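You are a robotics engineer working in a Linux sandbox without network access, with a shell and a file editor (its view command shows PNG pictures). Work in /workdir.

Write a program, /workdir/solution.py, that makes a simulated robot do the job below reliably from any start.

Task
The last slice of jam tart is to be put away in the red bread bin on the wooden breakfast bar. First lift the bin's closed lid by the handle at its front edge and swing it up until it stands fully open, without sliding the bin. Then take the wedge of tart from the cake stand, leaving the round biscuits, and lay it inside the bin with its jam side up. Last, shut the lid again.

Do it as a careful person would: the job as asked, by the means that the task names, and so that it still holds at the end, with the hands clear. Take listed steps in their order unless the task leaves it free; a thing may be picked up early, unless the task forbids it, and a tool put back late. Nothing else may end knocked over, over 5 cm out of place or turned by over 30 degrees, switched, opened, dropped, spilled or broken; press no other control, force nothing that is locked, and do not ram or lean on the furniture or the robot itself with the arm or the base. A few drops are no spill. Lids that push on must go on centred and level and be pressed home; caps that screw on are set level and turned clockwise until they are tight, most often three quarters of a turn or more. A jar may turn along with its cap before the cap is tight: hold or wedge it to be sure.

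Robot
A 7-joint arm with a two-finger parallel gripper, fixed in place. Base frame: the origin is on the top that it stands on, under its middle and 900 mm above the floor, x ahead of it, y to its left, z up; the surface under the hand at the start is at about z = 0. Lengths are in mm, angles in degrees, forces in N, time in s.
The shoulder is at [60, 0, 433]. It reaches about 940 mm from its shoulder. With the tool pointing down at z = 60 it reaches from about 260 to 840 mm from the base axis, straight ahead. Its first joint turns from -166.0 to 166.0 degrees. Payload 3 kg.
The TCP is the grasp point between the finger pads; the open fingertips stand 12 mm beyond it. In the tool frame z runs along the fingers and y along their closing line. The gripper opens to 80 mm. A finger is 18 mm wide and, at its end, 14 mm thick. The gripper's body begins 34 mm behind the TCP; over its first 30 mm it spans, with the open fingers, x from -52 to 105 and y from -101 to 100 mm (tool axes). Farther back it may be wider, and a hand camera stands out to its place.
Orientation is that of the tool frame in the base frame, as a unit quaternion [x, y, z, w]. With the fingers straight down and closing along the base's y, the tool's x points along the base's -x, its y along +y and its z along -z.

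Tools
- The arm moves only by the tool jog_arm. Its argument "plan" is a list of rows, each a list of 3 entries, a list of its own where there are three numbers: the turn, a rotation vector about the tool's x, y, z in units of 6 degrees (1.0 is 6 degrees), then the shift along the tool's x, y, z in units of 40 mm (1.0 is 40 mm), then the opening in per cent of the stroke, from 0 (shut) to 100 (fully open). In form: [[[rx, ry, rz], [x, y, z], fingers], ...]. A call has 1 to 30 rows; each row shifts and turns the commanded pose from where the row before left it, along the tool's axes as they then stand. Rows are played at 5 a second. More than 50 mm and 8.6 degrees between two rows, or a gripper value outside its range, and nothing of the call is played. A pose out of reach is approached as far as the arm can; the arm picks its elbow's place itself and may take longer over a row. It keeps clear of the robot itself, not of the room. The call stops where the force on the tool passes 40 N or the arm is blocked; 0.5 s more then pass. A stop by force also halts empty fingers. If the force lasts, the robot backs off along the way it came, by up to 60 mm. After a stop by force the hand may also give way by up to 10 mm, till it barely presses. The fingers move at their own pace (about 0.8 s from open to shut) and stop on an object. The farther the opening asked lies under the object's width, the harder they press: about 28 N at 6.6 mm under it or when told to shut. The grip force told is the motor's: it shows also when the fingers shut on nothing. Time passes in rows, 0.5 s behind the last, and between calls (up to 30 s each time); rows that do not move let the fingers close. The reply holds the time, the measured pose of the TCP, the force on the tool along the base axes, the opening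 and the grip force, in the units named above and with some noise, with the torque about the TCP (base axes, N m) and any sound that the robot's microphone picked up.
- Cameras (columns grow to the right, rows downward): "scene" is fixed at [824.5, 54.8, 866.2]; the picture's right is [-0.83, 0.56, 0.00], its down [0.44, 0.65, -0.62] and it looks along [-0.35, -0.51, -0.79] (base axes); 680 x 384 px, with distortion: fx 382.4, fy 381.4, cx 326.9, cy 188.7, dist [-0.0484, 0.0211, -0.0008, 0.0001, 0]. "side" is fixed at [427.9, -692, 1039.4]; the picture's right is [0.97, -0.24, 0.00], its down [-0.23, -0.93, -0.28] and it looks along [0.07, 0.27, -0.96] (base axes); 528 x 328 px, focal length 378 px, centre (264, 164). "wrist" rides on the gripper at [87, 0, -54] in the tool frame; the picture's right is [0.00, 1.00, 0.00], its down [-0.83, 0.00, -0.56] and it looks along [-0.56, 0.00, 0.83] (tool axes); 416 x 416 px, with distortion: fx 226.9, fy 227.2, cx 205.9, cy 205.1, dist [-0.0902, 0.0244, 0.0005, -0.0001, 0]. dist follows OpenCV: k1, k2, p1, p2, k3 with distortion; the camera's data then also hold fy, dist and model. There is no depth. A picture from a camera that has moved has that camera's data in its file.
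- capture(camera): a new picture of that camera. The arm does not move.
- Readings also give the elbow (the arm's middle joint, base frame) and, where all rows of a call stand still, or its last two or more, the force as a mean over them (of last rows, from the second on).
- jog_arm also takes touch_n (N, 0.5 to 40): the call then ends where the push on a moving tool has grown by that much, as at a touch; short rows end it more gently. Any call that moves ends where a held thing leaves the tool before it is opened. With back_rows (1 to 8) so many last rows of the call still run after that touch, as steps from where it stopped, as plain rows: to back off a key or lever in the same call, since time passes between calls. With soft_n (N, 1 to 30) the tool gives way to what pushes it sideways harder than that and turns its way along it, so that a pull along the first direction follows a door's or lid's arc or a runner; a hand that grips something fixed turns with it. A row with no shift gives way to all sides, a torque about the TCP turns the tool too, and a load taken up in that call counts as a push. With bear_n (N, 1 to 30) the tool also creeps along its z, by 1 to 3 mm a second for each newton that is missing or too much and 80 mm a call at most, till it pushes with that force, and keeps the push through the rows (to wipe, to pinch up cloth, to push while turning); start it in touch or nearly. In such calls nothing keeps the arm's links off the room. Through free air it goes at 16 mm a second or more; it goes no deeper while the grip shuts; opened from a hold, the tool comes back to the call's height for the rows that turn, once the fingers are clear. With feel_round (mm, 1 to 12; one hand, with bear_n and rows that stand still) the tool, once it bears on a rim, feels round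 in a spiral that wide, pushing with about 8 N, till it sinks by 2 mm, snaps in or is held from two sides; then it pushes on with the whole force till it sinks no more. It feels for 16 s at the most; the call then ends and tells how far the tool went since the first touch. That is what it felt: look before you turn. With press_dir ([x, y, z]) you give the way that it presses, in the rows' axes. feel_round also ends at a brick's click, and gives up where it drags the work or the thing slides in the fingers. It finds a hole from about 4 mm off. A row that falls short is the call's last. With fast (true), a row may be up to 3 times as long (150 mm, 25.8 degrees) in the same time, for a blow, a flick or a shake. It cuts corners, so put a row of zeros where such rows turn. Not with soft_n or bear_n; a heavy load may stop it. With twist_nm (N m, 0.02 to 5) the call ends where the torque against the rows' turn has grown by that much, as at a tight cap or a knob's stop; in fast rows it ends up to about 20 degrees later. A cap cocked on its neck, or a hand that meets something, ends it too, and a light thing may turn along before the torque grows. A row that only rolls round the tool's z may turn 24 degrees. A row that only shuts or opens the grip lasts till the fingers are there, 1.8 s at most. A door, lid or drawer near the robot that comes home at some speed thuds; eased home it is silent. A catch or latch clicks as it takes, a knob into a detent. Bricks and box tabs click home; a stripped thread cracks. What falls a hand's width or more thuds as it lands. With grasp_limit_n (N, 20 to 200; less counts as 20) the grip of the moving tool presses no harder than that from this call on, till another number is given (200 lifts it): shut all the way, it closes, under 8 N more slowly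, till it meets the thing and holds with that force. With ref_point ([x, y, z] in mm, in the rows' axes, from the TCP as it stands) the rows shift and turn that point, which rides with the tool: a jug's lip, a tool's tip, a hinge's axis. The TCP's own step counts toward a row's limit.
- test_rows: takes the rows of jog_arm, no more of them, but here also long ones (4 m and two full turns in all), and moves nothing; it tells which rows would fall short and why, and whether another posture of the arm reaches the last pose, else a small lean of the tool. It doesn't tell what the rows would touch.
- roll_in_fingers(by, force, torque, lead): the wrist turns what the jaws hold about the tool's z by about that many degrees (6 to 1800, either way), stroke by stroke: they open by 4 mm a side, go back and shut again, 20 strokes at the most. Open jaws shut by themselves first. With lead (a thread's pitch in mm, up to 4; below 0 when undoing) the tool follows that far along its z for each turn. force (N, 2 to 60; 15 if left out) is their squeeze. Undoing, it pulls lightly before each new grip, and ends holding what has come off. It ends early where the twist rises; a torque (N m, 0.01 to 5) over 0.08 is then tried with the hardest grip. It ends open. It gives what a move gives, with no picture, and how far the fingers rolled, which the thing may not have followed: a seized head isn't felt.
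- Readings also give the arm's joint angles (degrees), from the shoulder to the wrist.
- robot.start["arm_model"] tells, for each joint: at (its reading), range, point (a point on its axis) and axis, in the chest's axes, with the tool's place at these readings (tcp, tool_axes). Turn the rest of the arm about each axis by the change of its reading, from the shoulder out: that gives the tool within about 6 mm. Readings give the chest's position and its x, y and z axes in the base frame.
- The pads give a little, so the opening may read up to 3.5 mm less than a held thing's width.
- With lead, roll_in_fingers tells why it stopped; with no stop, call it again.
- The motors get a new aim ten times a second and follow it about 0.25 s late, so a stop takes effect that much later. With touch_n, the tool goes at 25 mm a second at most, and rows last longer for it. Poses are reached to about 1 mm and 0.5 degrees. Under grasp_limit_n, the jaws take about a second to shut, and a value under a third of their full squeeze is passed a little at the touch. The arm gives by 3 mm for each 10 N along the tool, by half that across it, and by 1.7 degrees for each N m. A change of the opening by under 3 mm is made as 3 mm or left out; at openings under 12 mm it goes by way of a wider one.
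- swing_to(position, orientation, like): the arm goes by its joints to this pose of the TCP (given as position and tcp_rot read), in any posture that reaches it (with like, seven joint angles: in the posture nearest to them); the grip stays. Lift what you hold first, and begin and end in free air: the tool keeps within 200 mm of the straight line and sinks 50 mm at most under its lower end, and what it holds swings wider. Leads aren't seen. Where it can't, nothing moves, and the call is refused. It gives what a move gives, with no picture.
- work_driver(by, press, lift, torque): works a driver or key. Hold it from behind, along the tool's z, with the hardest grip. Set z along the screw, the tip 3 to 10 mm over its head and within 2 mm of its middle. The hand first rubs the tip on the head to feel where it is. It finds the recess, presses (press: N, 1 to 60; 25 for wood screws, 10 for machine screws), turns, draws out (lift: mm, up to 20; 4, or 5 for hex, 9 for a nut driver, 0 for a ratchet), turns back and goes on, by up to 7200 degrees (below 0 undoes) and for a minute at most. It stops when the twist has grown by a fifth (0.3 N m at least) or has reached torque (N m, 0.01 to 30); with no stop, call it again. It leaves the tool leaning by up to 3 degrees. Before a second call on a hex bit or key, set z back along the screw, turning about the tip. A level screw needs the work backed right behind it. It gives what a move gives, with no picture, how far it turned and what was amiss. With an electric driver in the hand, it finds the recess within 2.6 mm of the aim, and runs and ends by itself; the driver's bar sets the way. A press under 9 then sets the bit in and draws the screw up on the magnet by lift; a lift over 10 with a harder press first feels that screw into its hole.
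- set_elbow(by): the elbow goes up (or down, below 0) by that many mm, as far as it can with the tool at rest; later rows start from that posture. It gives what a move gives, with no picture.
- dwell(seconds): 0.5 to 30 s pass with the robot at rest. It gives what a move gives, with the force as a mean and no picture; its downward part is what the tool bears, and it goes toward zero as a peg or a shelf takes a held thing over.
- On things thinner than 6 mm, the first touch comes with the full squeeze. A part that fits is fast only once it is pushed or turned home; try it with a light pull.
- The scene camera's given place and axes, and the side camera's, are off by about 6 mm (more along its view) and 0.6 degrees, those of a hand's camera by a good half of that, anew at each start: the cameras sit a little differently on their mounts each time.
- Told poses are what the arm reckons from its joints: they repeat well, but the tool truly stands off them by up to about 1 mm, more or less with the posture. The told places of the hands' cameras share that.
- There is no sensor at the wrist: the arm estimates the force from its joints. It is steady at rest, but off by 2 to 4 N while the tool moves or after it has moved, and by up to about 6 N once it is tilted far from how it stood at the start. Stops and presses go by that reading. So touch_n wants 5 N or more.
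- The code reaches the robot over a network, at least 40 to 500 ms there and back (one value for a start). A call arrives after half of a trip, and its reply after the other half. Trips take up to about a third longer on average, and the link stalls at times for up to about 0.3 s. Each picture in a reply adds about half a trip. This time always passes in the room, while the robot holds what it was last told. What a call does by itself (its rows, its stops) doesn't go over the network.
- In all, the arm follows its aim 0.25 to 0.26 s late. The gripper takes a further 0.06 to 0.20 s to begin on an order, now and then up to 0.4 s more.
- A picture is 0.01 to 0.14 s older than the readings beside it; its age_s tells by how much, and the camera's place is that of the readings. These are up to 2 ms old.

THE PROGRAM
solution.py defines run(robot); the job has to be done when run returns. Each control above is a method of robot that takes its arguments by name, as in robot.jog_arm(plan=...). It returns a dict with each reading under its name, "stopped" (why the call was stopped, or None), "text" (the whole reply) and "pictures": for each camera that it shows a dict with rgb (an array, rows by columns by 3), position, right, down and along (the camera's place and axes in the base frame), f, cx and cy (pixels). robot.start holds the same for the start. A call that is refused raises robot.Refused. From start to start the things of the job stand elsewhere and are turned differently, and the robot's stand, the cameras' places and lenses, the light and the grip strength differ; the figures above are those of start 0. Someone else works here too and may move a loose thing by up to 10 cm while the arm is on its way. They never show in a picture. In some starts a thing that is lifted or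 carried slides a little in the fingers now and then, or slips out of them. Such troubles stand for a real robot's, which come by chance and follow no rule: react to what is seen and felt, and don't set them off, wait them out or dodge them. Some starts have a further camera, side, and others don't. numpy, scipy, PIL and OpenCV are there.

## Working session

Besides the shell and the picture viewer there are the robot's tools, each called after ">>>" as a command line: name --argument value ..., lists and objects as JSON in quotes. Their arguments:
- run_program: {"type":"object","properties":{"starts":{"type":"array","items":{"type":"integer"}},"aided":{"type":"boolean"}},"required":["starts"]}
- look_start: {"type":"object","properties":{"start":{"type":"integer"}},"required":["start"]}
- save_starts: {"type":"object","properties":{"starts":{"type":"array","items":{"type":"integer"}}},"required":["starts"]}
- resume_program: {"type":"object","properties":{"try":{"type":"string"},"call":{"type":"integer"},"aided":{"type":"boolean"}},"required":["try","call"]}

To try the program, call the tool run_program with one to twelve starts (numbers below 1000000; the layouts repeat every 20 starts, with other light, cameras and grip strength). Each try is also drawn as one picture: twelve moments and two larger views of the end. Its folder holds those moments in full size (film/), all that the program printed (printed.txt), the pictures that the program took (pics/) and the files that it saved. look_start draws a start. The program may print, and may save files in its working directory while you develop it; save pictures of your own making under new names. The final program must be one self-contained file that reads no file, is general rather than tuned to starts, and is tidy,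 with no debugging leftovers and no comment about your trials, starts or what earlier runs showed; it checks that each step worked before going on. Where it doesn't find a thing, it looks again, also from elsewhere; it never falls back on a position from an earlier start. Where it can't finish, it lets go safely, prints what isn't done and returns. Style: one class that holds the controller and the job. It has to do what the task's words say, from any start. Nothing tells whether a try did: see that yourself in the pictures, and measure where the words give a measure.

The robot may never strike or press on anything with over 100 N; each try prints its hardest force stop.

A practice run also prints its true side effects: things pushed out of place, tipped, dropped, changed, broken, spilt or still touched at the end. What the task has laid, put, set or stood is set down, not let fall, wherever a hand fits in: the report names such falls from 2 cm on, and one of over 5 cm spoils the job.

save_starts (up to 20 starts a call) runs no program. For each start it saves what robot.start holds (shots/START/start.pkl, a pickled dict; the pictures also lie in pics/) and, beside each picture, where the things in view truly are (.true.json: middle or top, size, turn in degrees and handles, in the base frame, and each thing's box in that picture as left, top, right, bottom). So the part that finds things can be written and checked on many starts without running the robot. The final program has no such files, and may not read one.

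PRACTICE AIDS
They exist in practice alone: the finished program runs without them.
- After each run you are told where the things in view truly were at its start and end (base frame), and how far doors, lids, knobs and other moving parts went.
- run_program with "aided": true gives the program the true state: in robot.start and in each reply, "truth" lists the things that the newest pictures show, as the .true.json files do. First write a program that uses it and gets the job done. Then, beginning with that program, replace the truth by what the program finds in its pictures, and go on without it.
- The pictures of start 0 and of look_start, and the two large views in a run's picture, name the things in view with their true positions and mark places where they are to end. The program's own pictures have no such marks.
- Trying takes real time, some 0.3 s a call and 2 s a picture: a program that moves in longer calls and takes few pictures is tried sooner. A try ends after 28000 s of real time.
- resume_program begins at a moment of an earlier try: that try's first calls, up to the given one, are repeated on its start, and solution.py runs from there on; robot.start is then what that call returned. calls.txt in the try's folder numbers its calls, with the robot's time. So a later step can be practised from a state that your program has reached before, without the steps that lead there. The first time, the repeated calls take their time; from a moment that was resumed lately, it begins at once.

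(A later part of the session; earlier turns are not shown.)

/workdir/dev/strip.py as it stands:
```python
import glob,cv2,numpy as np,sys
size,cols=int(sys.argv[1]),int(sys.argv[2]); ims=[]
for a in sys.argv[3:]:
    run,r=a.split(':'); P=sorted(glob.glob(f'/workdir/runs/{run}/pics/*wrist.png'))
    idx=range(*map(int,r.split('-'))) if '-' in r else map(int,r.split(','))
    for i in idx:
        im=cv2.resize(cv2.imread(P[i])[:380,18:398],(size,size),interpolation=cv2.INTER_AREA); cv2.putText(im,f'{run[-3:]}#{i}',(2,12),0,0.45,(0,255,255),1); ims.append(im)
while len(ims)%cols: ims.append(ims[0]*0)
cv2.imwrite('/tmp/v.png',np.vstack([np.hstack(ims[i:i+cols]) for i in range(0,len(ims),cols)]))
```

```bash
cd /workdir; for f in src/x_base.py src/x[1-7].py src/r[4-8].py; do echo "## $f"; cat $f; done | cut -c1-220; ls runs | sed 's/_start.*//' | uniq -c | tr '\n' ' '
```

```text
## src/x_base.py


np.set_printoptions(precision=1, suppress=True, linewidth=200)
SK = flat_pose(0, 1.55, 0, -1.9)
class Ex(TartJob):
    truth = {}
    def note(self, reply):
        super().note(reply); self.clock = reply.get('clock', 0); self.reply = reply
        for t in reply.get('truth', []): self.truth[t['name']] = t
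    def say(self, *a):
        with open('log.txt', 'a') as f: print(*a, file=f)
    def tart_true(self):
        t = self.truth['jam tart slice']; return flat_pose(*t['centre'][:2], t['foot_top_z'][0], t['yaw']) @ SK
    def refresh(self):
        for t in self.robot.capture(camera='wrist').get('truth', []): self.truth[t['name']] = t
    def arrive(self, lean=0, pinch=13, flip=1):
        self.survey(with_stand=True); self.find_tart(); self.refresh()
        g = tart_grip(flip, lean, pinch); T = self.tart_true()
        self.take_up([(1, 0, [shifted(T @ g, 90 * UP), T @ g])])
        self.seat(lean, pinch, flip, (50, 25, 0))
    def seat(self, lean=0, pinch=13, flip=1, heights=(0,)):
        g = tart_grip(flip, lean, pinch); self.opening = tart_width(pinch) + 7
        for h in heights:
            self.refresh(); T = self.tart_true(); T[2, 3] = 100
            self.glide([shifted(T @ g, h * UP)], step=12)
        self.W = tart_width(pinch + local(T, self.tool[:3, 3])[0] - g[0, 3])
    def f(self): return f"{self.gap}/{self.squeeze}{'!' if self.stopped else ''}"
## src/x1.py
def run(robot):
    j = Ex(robot); j.arrive()
    r = robot.test_rows(plan=[[[0,0,0],[0,0,0],60]]); j.say(sorted(r), r['text'][:200])
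    r = robot.capture(camera='wrist'); j.say(sorted(r), sorted(r['pictures']['wrist']))
    r = robot.jog_arm(plan=[[[0,0,0],[0,0,0],j.opening/0.8]]); j.say(r['text'])
    j.say('W', j.W)
    j.fingers(j.W - 3); out = [f'{j.clock}:' + j.f()]
    for i in range(40):
        j.note(robot.jog_arm(plan=[[[0,0,0],[0,0,0.005*(-1)**i],j.opening/0.8]])); out.append(j.f())
    j.say(*out, j.clock)
    j.fingers(j.W + 7); j.glide([shifted(j.tool, 40 * UP)])
## src/x2.py
import pickle
def run(robot):
    j = Ex(robot); j.arrive()
    j.say('W', j.W, 'gap', j.gap)
    def tick(i, d, o=None, **k):
        return robot.jog_arm(plan=[[[0,0,0],[0,0,-d/40*(-1)**i],(o or j.opening)/0.8]], touch_n=40, **k)
    for d in (0.2, 0.5, 1, 2):
        ts = [tick(i, d)['clock'] for i in range(4)]; j.say(d, np.diff(ts).round(2).tolist())
    j.seat()
    j.say('W', j.W)
    shots = []
    for s in (3, 6.2):
        j.opening = j.W - s; out = []
        j.note(tick(0, 0.5)); t0 = j.clock; out.append(j.f())
        for i in range(28):
            r = robot.capture(camera='wrist'); p = r['pictures']['wrist']
            shots.append((s, r['taken'], t0, p['age_s'], p['rgb'][240:340]))
        j.wait(0.5); out.append(f'{j.clock - t0:.1f}:' + j.f())
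        j.say('s', s, 'asked', round(j.opening, 1), *out)
    pickle.dump(shots, open('tr.pkl', 'wb'))
    j.fingers(j.W + 7); j.glide([shifted(j.tool, 40 * UP)])
## src/x3.py
def run(robot):
    j = Ex.__new__(Ex); j.robot = robot; j.opening = 39.7
    j.note(robot.jog_arm(plan=[[[0,0,0],[0,0,0],39.7/0.8]]))
    def st():
        t = j.truth.get('jam tart slice', {})
        return f"{j.clock:.0f}:{j.f()}" + (f" {local(j.tool, t['centre'])} tilt {t.get('tilt')}" if t else '')
    j.refresh(); j.say(st(), j.tool[:3, 3])
    T = j.tart_true()
    home = pose(j.tool[:3, 3] + 45 * UP, turn(T[:3, 1], 0) @ j.tool[:3, :3])
    j.glide([shifted(j.tool, 15 * UP), home], step=8, spin=3)
    j.refresh(); j.say(st(), j.stopped)
    for i in range(12):
        j.glide([shifted(home, turn(UP, 90 * i) @ (30, 0, 0)), home], step=8); txt = j.stopped
        j.refresh(); j.say(st(), txt and txt[:50], 'thud' in j.reply['text'])
        if j.squeeze < 0.3 and txt: break
## src/x4.py
def run(robot):
    j = Ex(robot); j.arrive()
    for k in range(24):
        s = (1.2, 2.0, 2.8)[k // 8]; way = ('direct', 'step')[k % 2]
        j.seat(); out = []
        if way == 'step':
            j.fingers(j.W - s + 3.2); out.append(j.f() + ' >')
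        j.fingers(j.W - s); out.append(j.f())
        for i in range(4):
            j.fingers(j.opening); out.append(j.f())
        j.say(s, way[0], round(j.opening, 1), *out)
        j.fingers(j.W + 7); j.wait(1)
    j.glide([shifted(j.tool, 40 * UP)])
## src/x5.py
def run(robot):
    j = Ex(robot); j.survey(with_stand=True); j.study_bin(); j.find_tart(); j.refresh()
    lean = 12
    g = tart_grip(1, lean, 13); T = j.tart_true()
    j.take_up([(1, 0, [shifted(T @ g, 90 * UP), T @ g])])
    def st():
        j.refresh(); t = j.truth['jam tart slice']; return f"{local(j.tart_true(), j.tool[:3, 3])} t{t['tilt']}"
    for k, s in enumerate((1.5, 1.5, 2.5, 2.5, 3.5, 3.5)):
        g = tart_grip(1, (12, 0)[k % 2], 13)
        j.refresh(); T = j.tart_true(); T[2, 3] = 100
        j.glide([shifted(T @ g, 23 * UP)], step=12); j.fingers(tart_width(13) - s); out = [j.f()]
        j.wait(0.5); out.append(j.f()); j.opening = j.gap - 0.3 if 0 else j.opening
        for h in (16, 13, 10, 5, 0.5):
            j.glide([shifted(T @ g, h * UP)], step=1.5); out.append(j.f() + f'z{j.force[2]:.0f}')
        j.wait(0.5); out.append(j.f()); out.append(st())
        j.glide([shifted(j.tool, 8 * UP)], step=4); out.append(j.f()); out.append(st())
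        j.glide([shifted(j.tool, -8 * UP)], step=4)
        j.say(s, (12, 0)[k % 2], round(j.opening, 1), *out)
        j.fingers(52); j.glide([shifted(j.tool, 30 * UP)])
## src/x6.py
def run(robot):
    j = Ex(robot)
    def rows(*os, dz=0.2, **k):
        j.opening = os[-1]; t = j.clock
        j.note(robot.jog_arm(plan=[[[0,0,0],[0,0,-dz/40*(-1)**i],o/0.8] for i, o in enumerate(os)], **k)); return f'{j.f()}({j.clock-t:.1f}s)'
    j.fingers(80)
    j.survey(with_stand=True); j.study_bin(); j.find_tart(); j.refresh(); flip = 1
    g = tart_grip(1, 12, 13); T = j.tart_true()
    flip = j.take_up([(f, 0, [shifted(T @ tart_grip(f, 0, 13), h * UP) for h in (90, 0)]) for f in (1, -1)]); j.seat(0, 13, flip, heights=(50, 50, 25, 25, 25, 0))
    for k in range(18):
        s = (2.5, 3.5, 4.5)[k % 3]; d = 1.7; lean = (12, 0)[k // 3 % 2]
        j.seat(lean * flip, 13, flip, heights=(2, 0.5)); a = round(j.W - s); out = [rows(a, a + d, a + d, a + d)]
        F = []
        for i in range(5):
            j.wait(0.5); F.append(j.squeeze)
        j.say(s, lean, f'{j.W-a:.1f}', a, *out, f'end {j.gap - a:+.1f} F {np.median(F):.1f} max {max(F)}')
        j.fingers(j.W + 6)
    j.glide([shifted(j.tool, 40 * UP)])
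## src/x7.py
D = 1.3
def wscale(v,guess):
    f=lambda x,v: np.linalg.inv(v['eye'])@guess@nudge(np.r_[x[:3],0,0,x[3]])@np.diag([1,1+x[4],1,1])
    g=lambda v,seen: outline(TART_MODELS[True],2.5,v,np.linalg.inv(v['eye'])@guess)
    val,sh=fit_edges([v],'yellow',g,f,np.array([3,3,0.3,2,0.1]),(5,3,2,2)); return round(val[4]*42.5, 1)
def run(robot):
    j = Ex(robot)
    def rows(*os, dz=0.2, **k):
        j.opening = os[-1]; t = j.clock
        j.note(robot.jog_arm(plan=[[[0,0,0],[0,0,-dz/40*(-1)**i],o/0.8] for i, o in enumerate(os)], **k)); return f'{j.f()}'
    j.fingers(80)
    j.survey(with_stand=True); j.study_bin(); j.find_tart(); j.refresh(); flip = 1
    g = tart_grip(1, 12, 13); T = j.tart_true()
    flip = j.take_up([(f, 0, [shifted(T @ tart_grip(f, 0, 13), h * UP) for h in (90, 0)]) for f in (1, -1)]); j.seat(0, 13, flip, heights=(50, 50, 25, 25, 25))
    out = [wscale(j.look(), j.tart_true())]; j.seat(0, 13, flip)
    for k in range(16):
        j.seat(0, 13, flip, heights=(0.5,)); a = round(j.W - 2.6); rows(a, a + D, a + D, a + D)
        F = [j.squeeze]
        for i in range(5):
            j.wait(0.5); F.append(j.squeeze)
        out.append(f'{a}{j.gap - a:+.1f}:{np.mean(F[1:]):.1f}' + (f'!{max(F)}' if max(F) > 3 else ''))
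        j.fingers(j.gap + 4)
    j.fingers(50); j.glide([shifted(j.tool, 25 * UP)]); j.refresh(); j.say(*out, wscale(j.look(), j.tart_true()))
## src/r4.py
class Drop(Dev):
    drops = 0
    def carry_tart(self, path):
        if self.drops >= 1: return super().carry_tart(path)
        self.drops += 1
        rng = np.random.default_rng(int(abs(self.mount[0, 3]) * 1e6)); k = rng.uniform(3, 8); i = int(k)
        taken = np.linalg.inv(path[0]) @ self.tart
        goals = path[1:i + 1] + [between(path[i], path[i + 1], 10)[int((k - i) * 10)]]
        self.glide(goals[:1], step=4); self.move_held(goals[1:], 12)
        self.glide([self.tool @ pose((0, 0, 0), turn((0, 1, 0), rng.uniform(-25, 25)))], spin=3)
        self.say('rake-free DROP at', local(self.bin, self.tool[:3, 3]), 'r', round(np.linalg.norm(self.tool[:2, 3] - self.stand[:2])))
        self.fingers(self.gap + 3.2); self.wait(1)
        self.tart = upright(self.tool @ taken, self.support(self.tool[:3, 3]))
        return False
    def move_lid(self, end):
        if end == 0: raise RuntimeError('Done: in')
        return super().move_lid(end)
def run(robot):
    job = Drop(robot)
    try: job.run()
    finally: pickle.dump(job.shots, open('shots.pkl', 'wb'))
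## src/r5.py
def run(robot):
    folder = '049_start163' if robot.start['clock'] > 300 else '041_start135'
    job = resumed(robot, folder)
    if '135' in folder: job.tart = upright(job.tool, 20)
    try:
        job.put_tart(); print('Done: in', job.move_lid(0.0))
    finally: pickle.dump(job.shots, open('shots.pkl', 'wb'))
## src/r6.py
def run(robot):
    job = resumed(robot, '049_start163'); job.find_tart(); tart = job.tart
    path = job.take_up(job.tip_options(tart), hollow=True); job.fingers(4); job.glide(path[1:2], step=10)
    def st():
        job.look(); t = job.truth['jam tart slice']; print(local(tart, apply(job.tool, (0, 0, 12))).round(), round(job.tool[2, 3] - 42), t['centre'], t['yaw'], t['tilt'])
    job.glide(path[2:3], step=49.9); st()
    pickle.dump(job.shots, open('shots.pkl', 'wb'))
## src/r7.py
def run(robot):
    st = pickle.load(open('/workdir/shots/9/start.pkl', 'rb'))
    class R:
        start = st
    job = Dev.__new__(Dev); job.__init__(R); job.robot = robot
    job.note(robot.dwell(seconds=0.5)); job.opening = job.gap; job.lid = 78.0
    job.camera = np.linalg.inv(job.tool) @ view_of(robot.capture(camera='wrist')['pictures']['wrist'])['eye']
    job.cameras = ['scene', 'wrist']
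    job.glide([shifted(job.tool, 200 * UP)]); job.fingers(80)
    job.bin = flat_pose(395, 673, 0, -133) @ pose((-44, 0, 0)); job.stand = np.array([693., 385, 100])
    try:
        job.study_bin(); job.study_bin(); job.tart = flat_pose(480, 330, 20, 0)
        job.put_tart(); print('Done: in')
    finally: pickle.dump(job.shots, open('shots.pkl', 'wb'))
## src/r8.py
def run(robot):
    st = pickle.load(open('/workdir/shots/5/start.pkl', 'rb'))
    class R:
        start = st
    job = Dev.__new__(Dev); job.__init__(R); job.robot = robot
    job.note(robot.dwell(seconds=0.5)); job.opening = job.gap; job.lid = 78.0
    job.camera = np.linalg.inv(job.tool) @ view_of(robot.capture(camera='wrist')['pictures']['wrist'])['eye']
    job.cameras = ['scene', 'wrist']
    job.fingers(80)
    job.bin = flat_pose(396, 700, 0, -137) @ pose((-44, 0, 0)); job.stand = np.array([735., 320, 100])
    try:
        job.study_bin(); job.study_bin(); job.tart = job.bin @ flat_pose(140, 0, 30, 0)
        job.put_tart(); print('in', job.move_lid(0.0))
    finally: pickle.dump(job.shots, open('shots.pkl', 'wb'))
      1 002       1 003       1 004       1 005       1 006       1 007       1 008       1 009       1 010       1 011       6 012       1 013       2 014       1 015       6 016       4 017       2 018       9 019       6 020       2 021       1 022       1 023       1 024       1 025       1 026       2 027       1 028      10 029       1 030       1 031       1 032       1 033       1 034       1 035       1 036       1 037       1 038      12 039      10 040      12 041       3 042       2 043       2 044       2 045       3 046       3 047       2 048      10 049       1 050       1 051       1 052       1 053       1 054       1 055      12 056       1 057      12 058       1 059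       8 060       3 061      10 062       1 064       1 065       6 067       5 071      10 072 
```

```bash
cd /workdir && ls && ls runs | tail -15 && wc -l src/*.py | tail -30 && cat dev/ends.sh && cat build.sh buildr.sh
```

```text
bak
build.sh
buildr.sh
buildx.sh
dev
pics
runs
shots
solution.py
src
start0
071_start1042
071_start1122
071_start2001
071_start2098
071_start242
072_start270
072_start271
072_start272
072_start273
072_start274
072_start275
072_start276
072_start277
072_start278
072_start279
   407 src/a2_see.py
   324 src/a_head.py
   123 src/b_ctl.py
   263 src/c_plan.py
   181 src/d_look.py
   261 src/e_job.py
     5 src/r1.py
     4 src/r10.py
    18 src/r2.py
    16 src/r3.py
    21 src/r4.py
     7 src/r5.py
     7 src/r6.py
    14 src/r7.py
    14 src/r8.py
    15 src/r9.py
    11 src/x1.py
    21 src/x2.py
    15 src/x3.py
    13 src/x4.py
    19 src/x5.py
    18 src/x6.py
    23 src/x7.py
    27 src/x_base.py
     4 src/y_run.py
   100 src/z_dev.py
    16 src/z_res.py
  1947 total
#!/bin/sh
# usage: ends.sh NNN  -> the last look at the slice before the lid is shut, for each try
cd /workdir; a=""
for d in runs/$1_start*; do n=$(ls $d/pics/*_wrist.png | wc -l); a="$a $(basename $d):$((n-5))"; done
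echo $a; python3 dev/strip.py 330 4 $a
#!/bin/sh
cd /workdir; cat src/a_head.py src/a2_see.py src/b_ctl.py src/c_plan.py src/d_look.py src/e_job.py src/${1:-y_run}.py > solution.py; python3 -c "import ast;ast.parse(open('solution.py').read())"; wc -l solution.py
#!/bin/sh
cd /workdir && cat src/a_head.py src/a2_see.py src/b_ctl.py src/c_plan.py src/d_look.py src/e_job.py src/z_dev.py src/z_res.py src/$1.py > solution.py
```

```bash
cd /workdir && cat src/a_head.py src/c_plan.py
```

```text
"""Put the slice of jam tart away in the bread bin: open the lid, lay the tart in, shut the lid.

Lengths are in mm, forces in N; angles are in degrees except for joint vectors (radians).
"""
import itertools

import cv2
import numpy as np
from scipy import ndimage
from scipy.spatial import ConvexHull
from scipy.spatial.transform import Rotation

UP = np.array([0.0, 0.0, 1.0])

# The bin. Its own frame: origin under the middle of the hinge at z = 0, x out through the front,
# y along the hinge, z up. The lid's angle is 0 when shut.
BAR_Z = 20.0
HINGE_Z = 30.0
BIN_RADIUS = 175.5
BIN_BACK = -87.0
BIN_HALF = 190.0
BIN_INNER_HALF = 179.0
LID_RADIUS = 169.2
HANDLE_RADIUS = 205.5
HANDLE_ANGLE = 12.0
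HANDLE_HALF = 55.0
LETTERS_ANGLE = 33.5
LID_OPEN = 78.0

# The cake stand and the tart. The tart's own frame: origin in the middle of its length on its
# underside, x from the tip to the crust, z up.
STAND_RADIUS = 150.0
GOLD_RING = 142.5
GREEN_RING = 96.0
STAND_Z = 100.0
TART_OUTLINE = np.array([[-54.0, 0, 0], [50, 28.5, 0], [54, 0, 0], [50, -28.5, 0]])
TART_TOP = 15.8
TART_THICK = 17.0
TART_CELL = 2.0             # the grid that it is searched for on
# The edges that it can come to stand on: the bearing of each one's normal, and its distance from the origin.
TART_EDGES = [(105, 16.7), (-105, 16.7), (22, 51.8), (-17, 50.7)]
LYING_FLAT = (8, 8, 0.5, 0.1, 0.1, 8)       # how far a fit may move it: along and about x, y and z
LYING_ANYHOW = (8, 8, 8, 8, 8, 8)
BALANCE = 13.0              # the slice hangs level when it is pinched at this x
SQUASH = 2.4                # how far under its width the fingers shut on it
LIGHT_PINCH = 0.8           # the least force that carries it
FIRM_PINCH = 1.0            # and that turns it over
TART_STIFFNESS = 0.8        # N for each mm
# Ways to grip it: (cost, flip, lean), see tart_grip.
TART_GRIPS = [(0, 1, 0), (0.3, 1, 12), (0.3, -1, 0), (0.8, -1, -12), (1.5, -1, 12), (1.5, 1, -12),
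              (8, -1, 32), (8, 1, -32)]
# Where it may be laid, in the bin's frame: (cost, heading, x).
PLACES = [*itertools.product([0], (0, 30, -30, 60, -60, 180), (45, 65, 85)),
          *itertools.product([0], (120, -120, 150, -150), (65, 85, 105))]
CARRY_Z = 56.0
# How it may pass the bin's side wall, best low and wide: (cost, x, z, share of its turn that is made by then).
PASSES = [(0, 245, CARRY_Z, 0), (0.3, 290, CARRY_Z, 0.5), (1, 285, 120, 0.6), (1.5, 285, 120, 0),
          (4, 245, 120, 0.5), (4.5, 245, 120, 0), (8, 195, 160, 0.5), (10, 145, 195, 0.5)]
# Where a fallen slice is looked for: x and y in the bin's frame, with y counted toward the stand.
SEARCH_ON_BAR = [(90, 0), (230, 200), (240, 420), (200, -150)]
SEARCH_ON_COUNTER = [(310, 0), (370, 220), (370, 440)]
RAKE_LEANS = (0, 25, -25, -50)
# A slice that has fallen on its face is turned over in the bin's mouth, pinched near its crust.
TURN_PLACES = [(heading, 132 + abs(heading) / 4) for heading in range(-60, 61, 15)]
TURN_PINCH = 30.0
TURN_GRIPS = [(0, -52), (3, -45), (8, -40)]       # (cost, lean)
TURN_X = 193.0              # where it hangs while it is rolled

# The gripper, in the tool frame; a finger's y counts from its pad's face.
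PAD_HALF = 9.0
TIP_LENGTH = 12.0
HANDLE_OPENING = 24.0
PAD_EDGES = np.array([[(8.3, 3.5, 12), (8.3, 8.3, 12)], [(8.3, 9.3, 11), (8.3, 9.3, -2.4)],
                      [(6.8, 7.9, -3.4), (-6.8, 7.9, -3.4)], [(-8.3, 6.9, -3.4), (-8.3, 3, -3.4)]])
FINGER_PARTS = [np.array(list(itertools.product((-9, 9), (-0.5, 14), (-4, 12)))),
                np.array([(x, y, z) for x in (-10, 10)
                          for y, z in ((7, -3), (17, -3), (9, -36), (34, -36), (34, -24))])]
SHUT_FINGERS = np.array(list(itertools.product((-9, 9), (-16, 16), range(-12, 13, 4))))
OPEN_TIPS = np.array([[0, -47.0, 3], [0, 47, 3]])
PAD_CORNER = (-8.3, 0, -3.4)
PALM_EDGE = (18.0, 0, -34)
# Shifts of the hand's camera on its mount that are tried, in its own axes.
MOUNT_SHIFTS = np.array(list(itertools.product(range(-14, 15), range(-14, 15), range(-18, 19, 3))), float)
FAINT_EDGE = 0.02

# The arm as balls: (joints that carry it, joint point that it hangs from, offset at zero angles, radius).
ARM_BALLS = [(3, 3, (0, 55, 0), 60), (4, 3, (0, -55, 0), 60), (4, 3, (-82, 0, 70), 60),
             (5, 4, (0, 0, -240), 58), (5, 4, (0, 40, -170), 52), (5, 4, (0, 80, -90), 40),
             (5, 4, (0, 80, 0), 52), (5, 4, (0, 20, 0), 52), (6, 4, (-44, 0, 0), 50),
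             (6, 4, (-88, 0, -30), 47), (6, 4, (-88, 0, 0), 48), (6, 4, (-88, 0, 30), 47),
             (6, 4, (-88, 0, 55), 46), (6, 4, (-88, 0, 80), 46)]
# The hand as balls in the tool frame: x, y, z, radius.
HAND_BALLS = np.array(
    [(x, y, -42, 8) for x in (-13, 13) for y in np.linspace(-93, 93, 9)]
    + [(x, y, z, 8) for x in (-24, 24) for y in (-94, -47, 0, 47, 94) for z in (-66, -92)]
    + [(x, y, -135, 12) for x in (-26, 26) for y in (-88, 88)]
    + [(-40, 0, -57, 17), (-40, 0, -80, 17), (94, 0, -63, 22), (60, 0, -88, 10)], float)
CLEAR_X = 340.0             # the counter is bare up to here in the bin's frame, and round a fallen tart
CLUTTER_Z = 310.0           # things on it stay under this height
BAR_CLUTTER_Z = 200.0       # those on the bar, past the stand, under this one
LAMP_Z = 870.0              # lamps hang over this one
# The robot's own stand: the plate as a box, the camera pole as a place and a radius.
ROBOT_PLATE = np.array([[-205.0, -135, 0], [155, 220, 100]])
ROBOT_POLE = (np.array([-160.0, 180]), 26.0)
JOINT_PLAY = np.radians([[6], [-6]])        # kept from the joints' stops in passing
JOINT_SWEEP = np.array([1, 1, 1, 0.8, 0.5, 0.5, 0.2])       # how far each joint moves the hand, against the first
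# Joint ranges within which the arm is folded close to its column.
FOLDED = np.radians([[60, -92, -20, 150, -70, 90, -60], [158, -70, 50, 166, 30, 134, 90]])


# ---------------------------------------------------------------- poses

def turn(axis, degrees):
    return Rotation.from_rotvec(np.radians(degrees) * np.asarray(axis, float)).as_matrix()


def pose(position, axes=np.eye(3)):
    matrix = np.eye(4)
    matrix[:3, :3], matrix[:3, 3] = axes, position
    return matrix


def flat_pose(x, y, z, yaw):
    return pose((x, y, z), turn(UP, yaw))


def turned_about(point, axis, degrees):
    axes = turn(axis, degrees)
    return pose(point - axes @ point, axes)


def yaw_of(frame):
    return np.degrees(np.arctan2(frame[1, 0], frame[0, 0]))


def wrap(degrees):
    return (degrees + 180.0) % 360.0 - 180.0


def apply(frame, points):
    return np.asarray(points, float) @ frame[:3, :3].T + frame[:3, 3]


def local(frame, points):
    return (np.asarray(points, float) - frame[:3, 3]) @ frame[:3, :3]


def shifted(frame, by):
    return pose(frame[:3, 3] + by, frame[:3, :3])


def backed(frame, by):
    return shifted(frame, -by * frame[:3, 2])


def between(a, b, count):
    """`count` poses in even steps from a (left out) to b."""
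    spin = Rotation.from_matrix(a[:3, :3].T @ b[:3, :3]).as_rotvec()
    shares = np.arange(1, count + 1)[:, None] / count
    steps = np.tile(np.eye(4), (count, 1, 1))
    steps[:, :3, :3] = a[:3, :3] @ Rotation.from_rotvec(shares * spin).as_matrix()
    steps[:, :3, 3] = a[:3, 3] + shares * (b[:3, 3] - a[:3, 3])
    return list(steps)


def apart(a, b):
    """Distance and angle between two poses."""
    cosine = (np.trace(a[:3, :3].T @ b[:3, :3]) - 1) / 2
    return np.linalg.norm(a[:3, 3] - b[:3, 3]), np.degrees(np.arccos(np.clip(cosine, -1, 1)))


def handle_point(lid, along=0.0):
    angle = np.radians(HANDLE_ANGLE + lid)
    return np.array([HANDLE_RADIUS * np.cos(angle), along, HINGE_Z + HANDLE_RADIUS * np.sin(angle)])


def handle_grip(hold, lid):
    """The tool's pose on the handle, in the bin's frame. A hold is: the side that the camera is on,
    the tool's slope with the lid shut and open, its slant along the bar and its place on the bar."""
    side, slope_shut, slope_open, slant, along = hold
    slope = slope_shut + (slope_open - slope_shut) * lid / LID_OPEN
    level = np.array([[0, 0, -1], [side, 0, 0], [0, -side, 0]], float)
    axes = turn((0, -1, 0), slope) @ level @ turn((0, 1, 0), slant)
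    return backed(pose(handle_point(lid, along), axes), 2.0)


def tart_grip(flip, lean, pinch):
    """The tool's pose on the tart, in the tart's frame, with the pads' edges at x = `pinch`. The camera
    is at the tip's end unless `flip` is -1; a positive lean points the fingers toward the crust."""
    axes = turn((0, -1, 0), lean) @ np.diag([-flip, flip, -1.0])
    cos, sin = np.cos(np.radians(lean)), np.sin(np.radians(lean))
    height = 1.5 + TIP_LENGTH * cos + PAD_HALF * abs(sin)
    contact = 7.0 + abs(lean) / 8
    return pose((pinch - PAD_HALF / cos - (height - contact) * sin / cos, 0, height), axes)


def through(marks, counts):
    """Rows that lead through the marks, with so many even steps from each to the next."""
    legs = [np.linspace(a, b, count + 1)[1:] for a, b, count in zip(marks, marks[1:], counts)]
    return np.vstack([marks[0], *legs])


def turn_path(grip, way, away, pivot=None):
    """The tool's way, in the tart's frame, that turns the slice over. As the pads rise it pivots between
    them, by `pivot` or else till it hangs from them. Shifted by `away`, it is rolled half round, set on
    its tip and laid down."""
    full = np.degrees(np.arccos(-grip[0, 2]))
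    lack = 0.0 if pivot is None else max(full - pivot, 0.0)
    out = lack / 160
    marks = [(0, 0, 0, 0, 0), (50, full, 0, 0.05, 0), (90, full, 0, 1, 9), (90, full, 180, 0.7, 9),
             (68, full, 180, 0, 14), (68 + lack, full - lack, 180, out, 1 + 0.3 * max(lack - 22, 0)),
             (52, full, 180, out, -1), (22, full + 36, 180, out, 0)]
    return np.array([pose(share * away + lift * UP) @ turned_about(TART_OUTLINE[0], (0, -1, 0), slope)
                     @ turned_about(TART_THICK / 2 * UP, (way, 0, 0), roll)
                     @ turned_about(apply(grip, PAD_CORNER), (0, 1, 0), angle) @ grip
                     for slope, angle, roll, share, lift in through(marks, (4, 3, 6, 2, 1, 3, 2))])


def tart_width(x):
    return 35.5 + 0.536 * x


# ---------------------------------------------------------------- the arm's kinematics, for many postures at once

def arm_chain(model, chest):
    """The joints' points and axes and the tool's pose at zero angles, and the joints' ranges."""
    axes = np.array(model["axis"], float)
    given = dict(points=np.array(model["point"]) + chest, axes=axes / np.linalg.norm(axes, axis=1)[:, None],
                 tool=pose(np.array(model["tcp"]) + chest, np.array(model["tool_axes"]).T))
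    tool, points, axes, _ = forward(given, -np.radians([model["at"]]))
    limits = np.array(model["range"], float).T
    limits[0, 3], limits[1, 5] = 28.0, 140.0        # short of the stretched elbow and of the folded wrist
    return dict(points=points[0], axes=axes[0], tool=tool[0], limits=np.radians(limits))


def forward(chain, q):
    """Tool poses, joint points, joint axes and link motions for the postures q."""
    link = np.tile(np.eye(4), (len(q), 1, 1))
    links, points, axes = [link], [], []
    for point, axis, angle in zip(chain["points"], chain["axes"], q.T):
        points.append(link[:, :3, :3] @ point + link[:, :3, 3])
        axes.append(link[:, :3, :3] @ axis)
        twist = np.zeros((4, 4))
        twist[:3, :3] = np.cross(np.eye(3), axis)
        twist[:3, 3] = np.cross(point, axis)
        angle = angle[:, None, None]
        link = link @ (np.eye(4) + np.sin(angle) * twist + (1 - np.cos(angle)) * (twist @ twist))
        links.append(link)
    return link @ chain["tool"], np.stack(points, 1), np.stack(axes, 1), links


def inverse(chain, q, goals, rounds):
    """Damped least-norm steps from q to the goals. Returns the postures and how far they miss."""
    lever = 300.0
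    for left in range(rounds, -1, -1):
        tool, points, axes, _ = forward(chain, q)
        spin = Rotation.from_matrix(goals[:, :3, :3] @ tool[:, :3, :3].transpose(0, 2, 1)).as_rotvec()
        error = np.hstack([(goals[:, :3, 3] - tool[:, :3, 3]) / lever, spin])
        if not left:
            return q, lever * np.linalg.norm(error, axis=1)
        columns = np.concatenate([np.cross(axes, tool[:, None, :3, 3] - points) / lever, axes], axis=2)
        normal = columns.transpose(0, 2, 1) @ columns + 0.002 * np.eye(6)
        step = (columns @ np.linalg.solve(normal, error[:, :, None]))[:, :, 0]
        step /= np.maximum(1.0, np.abs(step).max(axis=1, keepdims=True) / 0.5)
        q = np.clip(q + step, *chain["limits"])


def arm_balls(chain, links):
    centres = [links[carried][:, :3, :3] @ (chain["points"][joint] + offset) + links[carried][:, :3, 3]
               for carried, joint, offset, _ in ARM_BALLS]
    return np.stack(centres, 1), np.array([ball[3] for ball in ARM_BALLS], float)


def carried(frames, points):
    """Points that ride with each of the frames."""
    return np.einsum("...ij,mj->...mi", frames[..., :3, :3], points) + frames[..., None, :3, 3]


# ---------------------------------------------------------------- distances to the things around

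def outside(*excess):
    """Signed distance to a solid, from the amounts by which a point lies beyond each of its bounds."""
    excess = np.stack(np.broadcast_arrays(*excess))
    return np.linalg.norm(np.maximum(excess, 0), axis=0) + np.minimum(excess.max(axis=0), 0)


def rod_distance(points, a, b):
    along = b - a
    share = np.clip(((points - a) * along).sum(-1) / (along * along).sum(-1), 0, 1)
    return np.linalg.norm(points - a - share[..., None] * along, axis=-1)


def bin_distance(points, hollow):
    """Distance to the bin, in its frame: as a solid, or as walls with the lid and handle up."""
    x, y, height = points[..., 0], np.abs(points[..., 1]), points[..., 2] - HINGE_Z
    rim = np.hypot(np.maximum(x, 0), np.maximum(height, 0)) - BIN_RADIUS
    solid = outside(rim, BIN_BACK - x, y - BIN_HALF)
    if not hollow:
        return solid
    roof = outside(x - 38, y - BIN_HALF, BIN_BACK - x, 160 - height, height - BIN_RADIUS)
    handle = outside(np.abs(x) - 5, y - HANDLE_HALF - 5, 160 - height, height - HANDLE_RADIUS - 5)
    walls = np.maximum(solid, np.minimum(BIN_INNER_HALF - y, x - BIN_BACK - 10))
    return np.minimum(walls, np.minimum(roof, handle))


def stand_distance(points, stand, top):
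    return outside(np.linalg.norm(points[..., :2] - stand[:2], axis=-1) - STAND_RADIUS, points[..., 2] - top)


def robot_distance(points, chain):
    """Distance to the robot's plate, pole and column."""
    low, high = ROBOT_PLATE
    shoulder = chain["points"][0]
    plate = outside(*np.moveaxis(np.maximum(low - points, points - high), -1, 0))
    pole = np.linalg.norm(points[..., :2] - ROBOT_POLE[0], axis=-1) - ROBOT_POLE[1]
    girth = np.interp(points[..., 2], (100, 240, 340, 400), (100, 70, 75, 125))
    column = rod_distance(points, shoulder * (1, 1, 0), shoulder - 60 * UP) - girth
    return np.minimum(plate, np.minimum(pole, column))


def shortfall(room, wanted):
< truncated lines 322-354 >
...ts, _, links = forward(self.chain, q)
        centres, radii = arm_balls(self.chain, links)
        to_upper_arm = rod_distance(carried(tool, HAND_BALLS[:, :3]), points[:, :1], points[:, 2:3]).min(-1) - 80
        return np.minimum((self.room(centres, hollow) - radii).min(-1), to_upper_arm)

    def posture_cost(self, q, hollow):
        """Cost of each posture for the arm's nearness to things, to itself and to its joints' stops."""
        low, high = self.chain["limits"]
        play = np.degrees(np.minimum(q - low, high - q).min(-1))
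        return shortfall(self.arm_room(q, hollow), 35.0) + shortfall(play, 20.0)

    def seeds(self, goals):
        """Postures to start the search for each goal from: the present one and five swings of the elbow."""
        wrist = goals[:, :3, 3] - 207 * goals[:, :3, 2] - self.chain["points"][0]
        bearing = np.arctan2(wrist[:, 1], wrist[:, 0])
        seeds = [np.tile(self.q, (len(goals), 1))]
        for swing in (0, -35, 35, -75, 75):
            q = np.tile(np.radians([swing, 20, -swing, 110, 0, 50, 0]), (len(goals), 1))
            q[:, 0] += bearing
            roll = forward(self.chain, q)[0][:, :3, :3].transpose(0, 2, 1) @ goals[:, :3, :3]
            roll = np.arctan2(roll[:, 1, 0] - roll[:, 0, 1], roll[:, 0, 0] + roll[:, 1, 1])
            middle = self.chain["limits"][:, 6].mean()
            q[:, 6] = middle + np.radians(wrap(np.degrees(roll - middle)))
            seeds.append(np.clip(q, *self.chain["limits"]))
        return np.stack(seeds, 1)

    def rank(self, options, hollow=False, from_here=False):
        """Sorts options, each (choice, cost, tool path), by how well the arm can follow their paths.
        Returns the feasible ones as (choice, postures along the path), best first."""
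        if not options:
            return []
        paths = np.array([option[2] for option in options])
        cost = np.array([option[1] for option in options]) + shortfall(self.hand_room(paths, hollow).min(-1), 14.0)
        which = np.argsort(cost)[:400]
        seeds = self.seeds(paths[which, 0])[:, :1 if from_here else None]
        which = np.repeat(which, seeds.shape[1])
        q, miss = inverse(self.chain, seeds.reshape(-1, 7), paths[which, 0], 20)
        cost = cost[which] + 0.25 * np.abs(q - self.q).sum(-1) + 1000 * (miss > 1)
        postures, worst = q[:, None], self.posture_cost(q, hollow)
        for step in range(1, paths.shape[1]):
            alive = cost + worst < 1000
            which, cost, worst, postures = which[alive], cost[alive], worst[alive], postures[alive]
            if not len(which):
                return []
            q, miss = inverse(self.chain, postures[:, -1], paths[which, step], 4)
            leap = np.clip(np.abs(q - postures[:, -1]).max(-1) - 0.45, 0, None)
            worst = np.maximum(worst, self.posture_cost(q, hollow) + 20 * leap + 1000 * (miss > 1.5))
            postures = np.concatenate([postures, q[:, None]], axis=1)
        cost += worst
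        return [(options[which[i]][0], postures[i]) for i in np.argsort(cost) if cost[i] < 1000]

    def lid_options(self, start, end):
        """Ways to hold the handle while the lid goes from one angle to another."""
        options = []
        for hold in itertools.product((1, -1), (44, 49, 54), (48, 56, 68, 82), (0, -12, 12, -24, 24, -36, 36),
                                      (0, -25, 25)):
            _, slope_shut, slope_open, slant, along = hold
            arc = [self.bin @ handle_grip(hold, lid) for lid in np.linspace(start, end, 7)]
            path = [backed(arc[0], 130), backed(arc[0], 60)] + arc + [backed(arc[-1], 45), backed(arc[-1], 90)]
            cost = (slant / 20) ** 2 + abs(along) / 50 + abs(slope_open - slope_shut) / 60
            options.append((hold, cost, path))
        return options

    def carry_path(self, tart, grip, route):
        """The tool's way with the tart from where it lies to the bin's floor. A route is: how far the
        tart is turned, how deep in the bin it is laid, and how it passes the bin's side wall."""
        spin, depth, out, height, early = route
        x, y, z = local(self.bin, tart[:3, 3])
        if abs(y) > BIN_INNER_HALF:
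            side = np.clip(y, -BIN_HALF - 25, BIN_HALF + 25)
            corners = [(out, side, height, early), (0.75 * out + 30, side / 4, max(1.35 * height - 95, CARRY_Z), 1)]
        else:
            out = max(x, min(80 + 2 * abs(spin), 190))
            corners = [(out, 0.7 * y, CARRY_Z, 0), (out, 0, CARRY_Z, 1)]
        marks = [(x, y, max(z + 20, HINGE_Z + 16), 0), *corners, (min(out, depth + 50), 0, CARRY_Z, 1),
                 (depth, 0, HINGE_Z + 14, 1), (depth, 0, HINGE_Z, 1)]
        return [tart @ grip] + [flat_pose(*apply(self.bin, mark[:3]), yaw_of(tart) + spin * mark[3]) @ grip
                                for mark in through(marks, (5, 4, 3, 2, 1))]

    def over(self, tart, grip, height):
        """A pose on the way down to a grip on the tart. That way comes from its narrow end, so that the
        fingers need little room beside it, and in the bin from under the roof's edge."""
        tool = tart @ shifted(grip, (-0.45 * min(height, 23), 0, 0))
        inside = self.support(tool[:3, 3]) == HINGE_Z
        return shifted(tool, height * UP + inside * max(height - 23, 0) * self.bin[:3, 0])

    def carry_options(self, tart, places):
        """Ways to take the tart and to lay it in the bin at one of the places."""
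        grips = [(cost, tart_grip(flip, lean, self.balance)) for cost, flip, lean in TART_GRIPS]
        options = []
        for (cost, heading, depth), (toll, *passing) in itertools.product(places, PASSES):
            route = (wrap(yaw_of(self.bin) + heading - yaw_of(tart)), depth, *passing)
            way = np.array(self.carry_path(tart, np.eye(4), route))
            body = carried(way[2:], TART_OUTLINE)
            at_bin = local(self.bin, body)
            room = min(bin_distance(at_bin, True).min(), stand_distance(body, self.stand, STAND_Z + 8).min())
            cost += toll + shortfall(room, 12.0) + abs(route[0]) / 150 + depth / 25
            for grip_cost, grip in grips if cost < 1000 else ():
                path = list(way @ grip)
                path = [self.over(tart, grip, 85)] + path + self.way_out(path)
                options.append(((grip, route), cost + grip_cost, path))
        return options

    def turn_options(self, tart):
        """Ways to turn over a tart that lies at this pose in the bin."""
        tip = local(self.bin, apply(tart, TART_OUTLINE[0]))
        away, options = (TURN_X - tip[0]) * self.bin[:3, 0] @ tart[:3, :3], []
        for (cost, lean), way in itertools.product(TURN_GRIPS, (1, -1)):
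            grip = tart_grip(1, lean, 0)
            grip[0, 3] += TURN_PINCH - apply(grip, PAD_CORNER)[0]
            path = list(tart @ turn_path(grip, way, away))
            options.append(((grip, way, away), cost, [self.over(tart, grip, 85), *path, backed(path[-1], 70)]))
        return options

    def turning_places(self):
        """Places at which the arm can turn the tart over and, as a last resort, one to take a new grip at."""
        options = [((heading, depth), cost, path) for heading, depth in TURN_PLACES
                   for _, cost, path in self.turn_options(self.bin @ flat_pose(depth, 0, HINGE_Z, heading))]
        places = dict.fromkeys(place for place, _ in self.rank(options, hollow=True))
        return [(3 * order, *place) for order, place in enumerate(places)] + [(40, 180, 115)]

    def rake_options(self, tart, liked):
        """Ways to slide the tart into the open with the shut fingers, best in the bin's direction `liked`."""
        middle = apply(tart, (BALANCE, 0, 0))
        rim = apply(tart, through([*TART_OUTLINE, TART_OUTLINE[0]], (12, 3, 3, 12)))
        hands = [flat_pose(0, 0, 2, yaw) @ tart_grip(1, lean, 0) for yaw in range(0, 360, 30) for lean in RAKE_LEANS]
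        options = []
        for bearing, length in itertools.product(range(-75, 76, 15), (40, 75, 110)):
            start = flat_pose(*middle, yaw_of(self.bin) + bearing)
            way, (ahead, aside, _) = start[:3, 0], local(start, rim).T
            end = (middle + length * way) * (1, 1, 0)
            openness = self.room(end + np.outer((115, 190), UP), True).min()
            scraping = bin_distance(local(self.bin, rim + np.linspace(15, length, 6)[:, None, None] * way), True).min()
            cost = abs(bearing - liked) / 15 + length / 30 - openness / 5 + shortfall(scraping, 10.0)
            for hand in hands if cost < 900 else ():
                tips = apply(hand, SHUT_FINGERS)
                back = ahead[np.abs(aside) < 24].min() - tips[tips[:, 2] < TART_THICK + 3, 0].max() - 6
                behind = start @ shifted(hand, (back, -hand[1, 3], 0))
                last = shifted(behind, (length + 6) * way)
                path = np.array([backed(shifted(behind, 25 * UP), 70), shifted(behind, 25 * UP), behind, last,
                                 shifted(last, 25 * UP - 10 * way)])
                walls = bin_distance(local(self.bin, path[:, :3, 3]), True).min() - 20
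                options.append((list(path), cost + 5 * (1 + hand[2, 2]) + shortfall(walls, 10.0), path))
        return options

    def tip_options(self, tart):
        """Ways to tip a tart that stands on an edge onto its base, with the shut fingers high on its face."""
        corners, way = apply(tart, TART_OUTLINE), 0.35 * UP - tart[:3, 2] * (1, 1, 0)
        end = (apply(tart, (BALANCE, 0, 0)) + corners[corners[:, 2].argmax()]) / 2 + 9 * UP
        options = []
        for yaw, lean in itertools.product(range(0, 360, 30), RAKE_LEANS):
            last = flat_pose(*end, yaw) @ tart_grip(1, lean, PAD_HALF)
            first = shifted(last, -45 * way)
            path = np.array([backed(shifted(first, 40 * UP), 70), first, last, shifted(last, 40 * UP)])
            walls = bin_distance(local(self.bin, path[:, :3, 3]), True).min() - 20
            if last[:2, 2] @ way[:2] > -0.1:
                options.append((list(path), 5 * (1 + last[2, 2]) + shortfall(walls, 10.0), path))
        return options

    @staticmethod
    def way_out(path):
        """The open hand's way back from the end of a carry, over the tart."""
        return [shifted(path[-1], 20 * UP), shifted(path[-4], 10 * UP), shifted(path[-7], 15 * UP)]

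    def view_options(self, target, distance, facing=None):
        """Poses from which the hand's camera sees the target above the fingers, best along `facing`."""
        options = []
        for yaw, tilt, reach in itertools.product(range(0, 360, 30), (-20, 0, 15, 30), (1.0, 0.85, 1.2)):
            axes = turn(UP, yaw) @ turn((0, -1, 0), tilt) @ np.diag([-1.0, 1, -1])
            sight = axes @ (-0.34, 0, 0.94)
            tool = pose(target - reach * distance * sight - axes @ self.camera[:3, 3], axes)
            cost = 5 * abs(reach - 1) + 4 * np.linalg.norm(sight - (-UP if facing is None else facing))
            options.append((tool, cost + shortfall(self.hand_room(tool, False), 80.0), [tool]))
        return options

    def transit(self, goal, hollow):
        """Postures that lead to the goal posture, clear of everything, or None."""
        ends = np.array([self.q, goal])
        vias, easy = [ends], dict(self.chain, limits=self.chain["limits"] + JOINT_PLAY)
        for rise in (70, 150, 260):
            tools = forward(self.chain, vias[-1])[0]
            spoke = (tools[:, :3, 3] - self.chain["points"][0]) * (1, 1, 0)
            tools[:, :3, 3] += 0.25 * spoke * (480 / np.linalg.norm(spoke, axis=1, keepdims=True) - 1) * (rise > 70)
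            tools[:, 2, 3] = forward(self.chain, ends)[0][:, 2, 3] + rise
            vias.append(inverse(easy, vias[-1], tools, 12)[0])
        best, best_cost = None, 1000.0
        for up, down in itertools.product(range(4), repeat=2):
            marks = [via[0] for via in vias[:up + 1]] + [via[1] for via in vias[down::-1]]
            q = np.vstack([np.linspace(a, b, 3 + int(np.abs(b - a).max() / 0.06)) for a, b in zip(marks, marks[1:])])
            tools = forward(self.chain, q)[0]
            off_ends = np.linalg.norm(tools[:, None, :3, 3] - tools[[0, -1], :3, 3], axis=-1).min(-1)
            under_way, cost = np.abs(q - ends[:, None]).max(-1).min(0) > 0.05, 0.6 * (up + down)
            for room, plenty in ((self.open_hand_room(tools, hollow), 60), (self.arm_room(q, hollow), 35)):
                wanted = np.minimum(max(min(room[0], room[-1]), 1.0) + 0.3 * off_ends, plenty)
                cost += shortfall(room, wanted)[under_way].max(initial=0)
            if cost < best_cost:
                best, best_cost = marks, cost
        return best

    def clear_share(self, starts, aims, hollow):
        """The share of each straight move by the joints that can be made without losing room that is scarce."""
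        q = np.linspace(starts, aims, 41).reshape(-1, 7)
        room = np.minimum(self.open_hand_room(forward(self.chain, q)[0], hollow) - 15, self.arm_room(q, hollow))
        return np.cumprod(np.diff(np.minimum(room, 35).reshape(41, -1), axis=0) >= 0, axis=0).mean(axis=0)

    def detour(self, goal, hollow):
        """Postures that lead to the goal where no plain way does, as when the arm lies round the robot's pole,
        or None. Ways are grown from both ends, at random and toward folded postures, until two of them meet."""
        out, back = [[self.q]], [[goal]]
        for _ in range(60):
            folded = self.chance.uniform(*FOLDED, (40, 7))
            near = self.chance.normal(self.chance.choice([self.q, goal], 40), 0.6)
            aims = np.clip(folded + self.chance.random((40, 1)) * (near - folded), *self.chain["limits"] + JOINT_PLAY)
            pairs = zip(self.grow(out, aims, hollow), self.grow(back, aims, hollow))
            joined = [first + second[-2::-1] for first, second in pairs if first and second]
            if joined:
                return min((self.straighten(way, hollow) for way in joined), key=len)
        return None

    def grow(self, ways, aims, hollow):
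        """Branches the nearest of the ways toward each aim. Returns for each aim the way that got there, or None."""
        ends = np.array([way[-1] for way in ways])
        nearest = np.linalg.norm((aims[:, None] - ends) * JOINT_SWEEP, axis=-1).argmin(axis=1)
        shares = self.clear_share(ends[nearest], aims, hollow)
        grown = [ways[i] + [ends[i] + share * (aim - ends[i])] for i, share, aim in zip(nearest, shares, aims)]
        ways.extend(itertools.compress(grown, shares > 0))
        return [way if share == 1 else None for way, share in zip(grown, shares)]

    def straighten(self, way, hollow):
        """The way without the postures that can be passed by."""
        if len(way) < 3:
            return way
        direct = np.flatnonzero(self.clear_share(way[0], np.array(way[1:]), hollow) == 1)
        return way[:1] + self.straighten(way[1 + direct.max(initial=0):], hollow)
```

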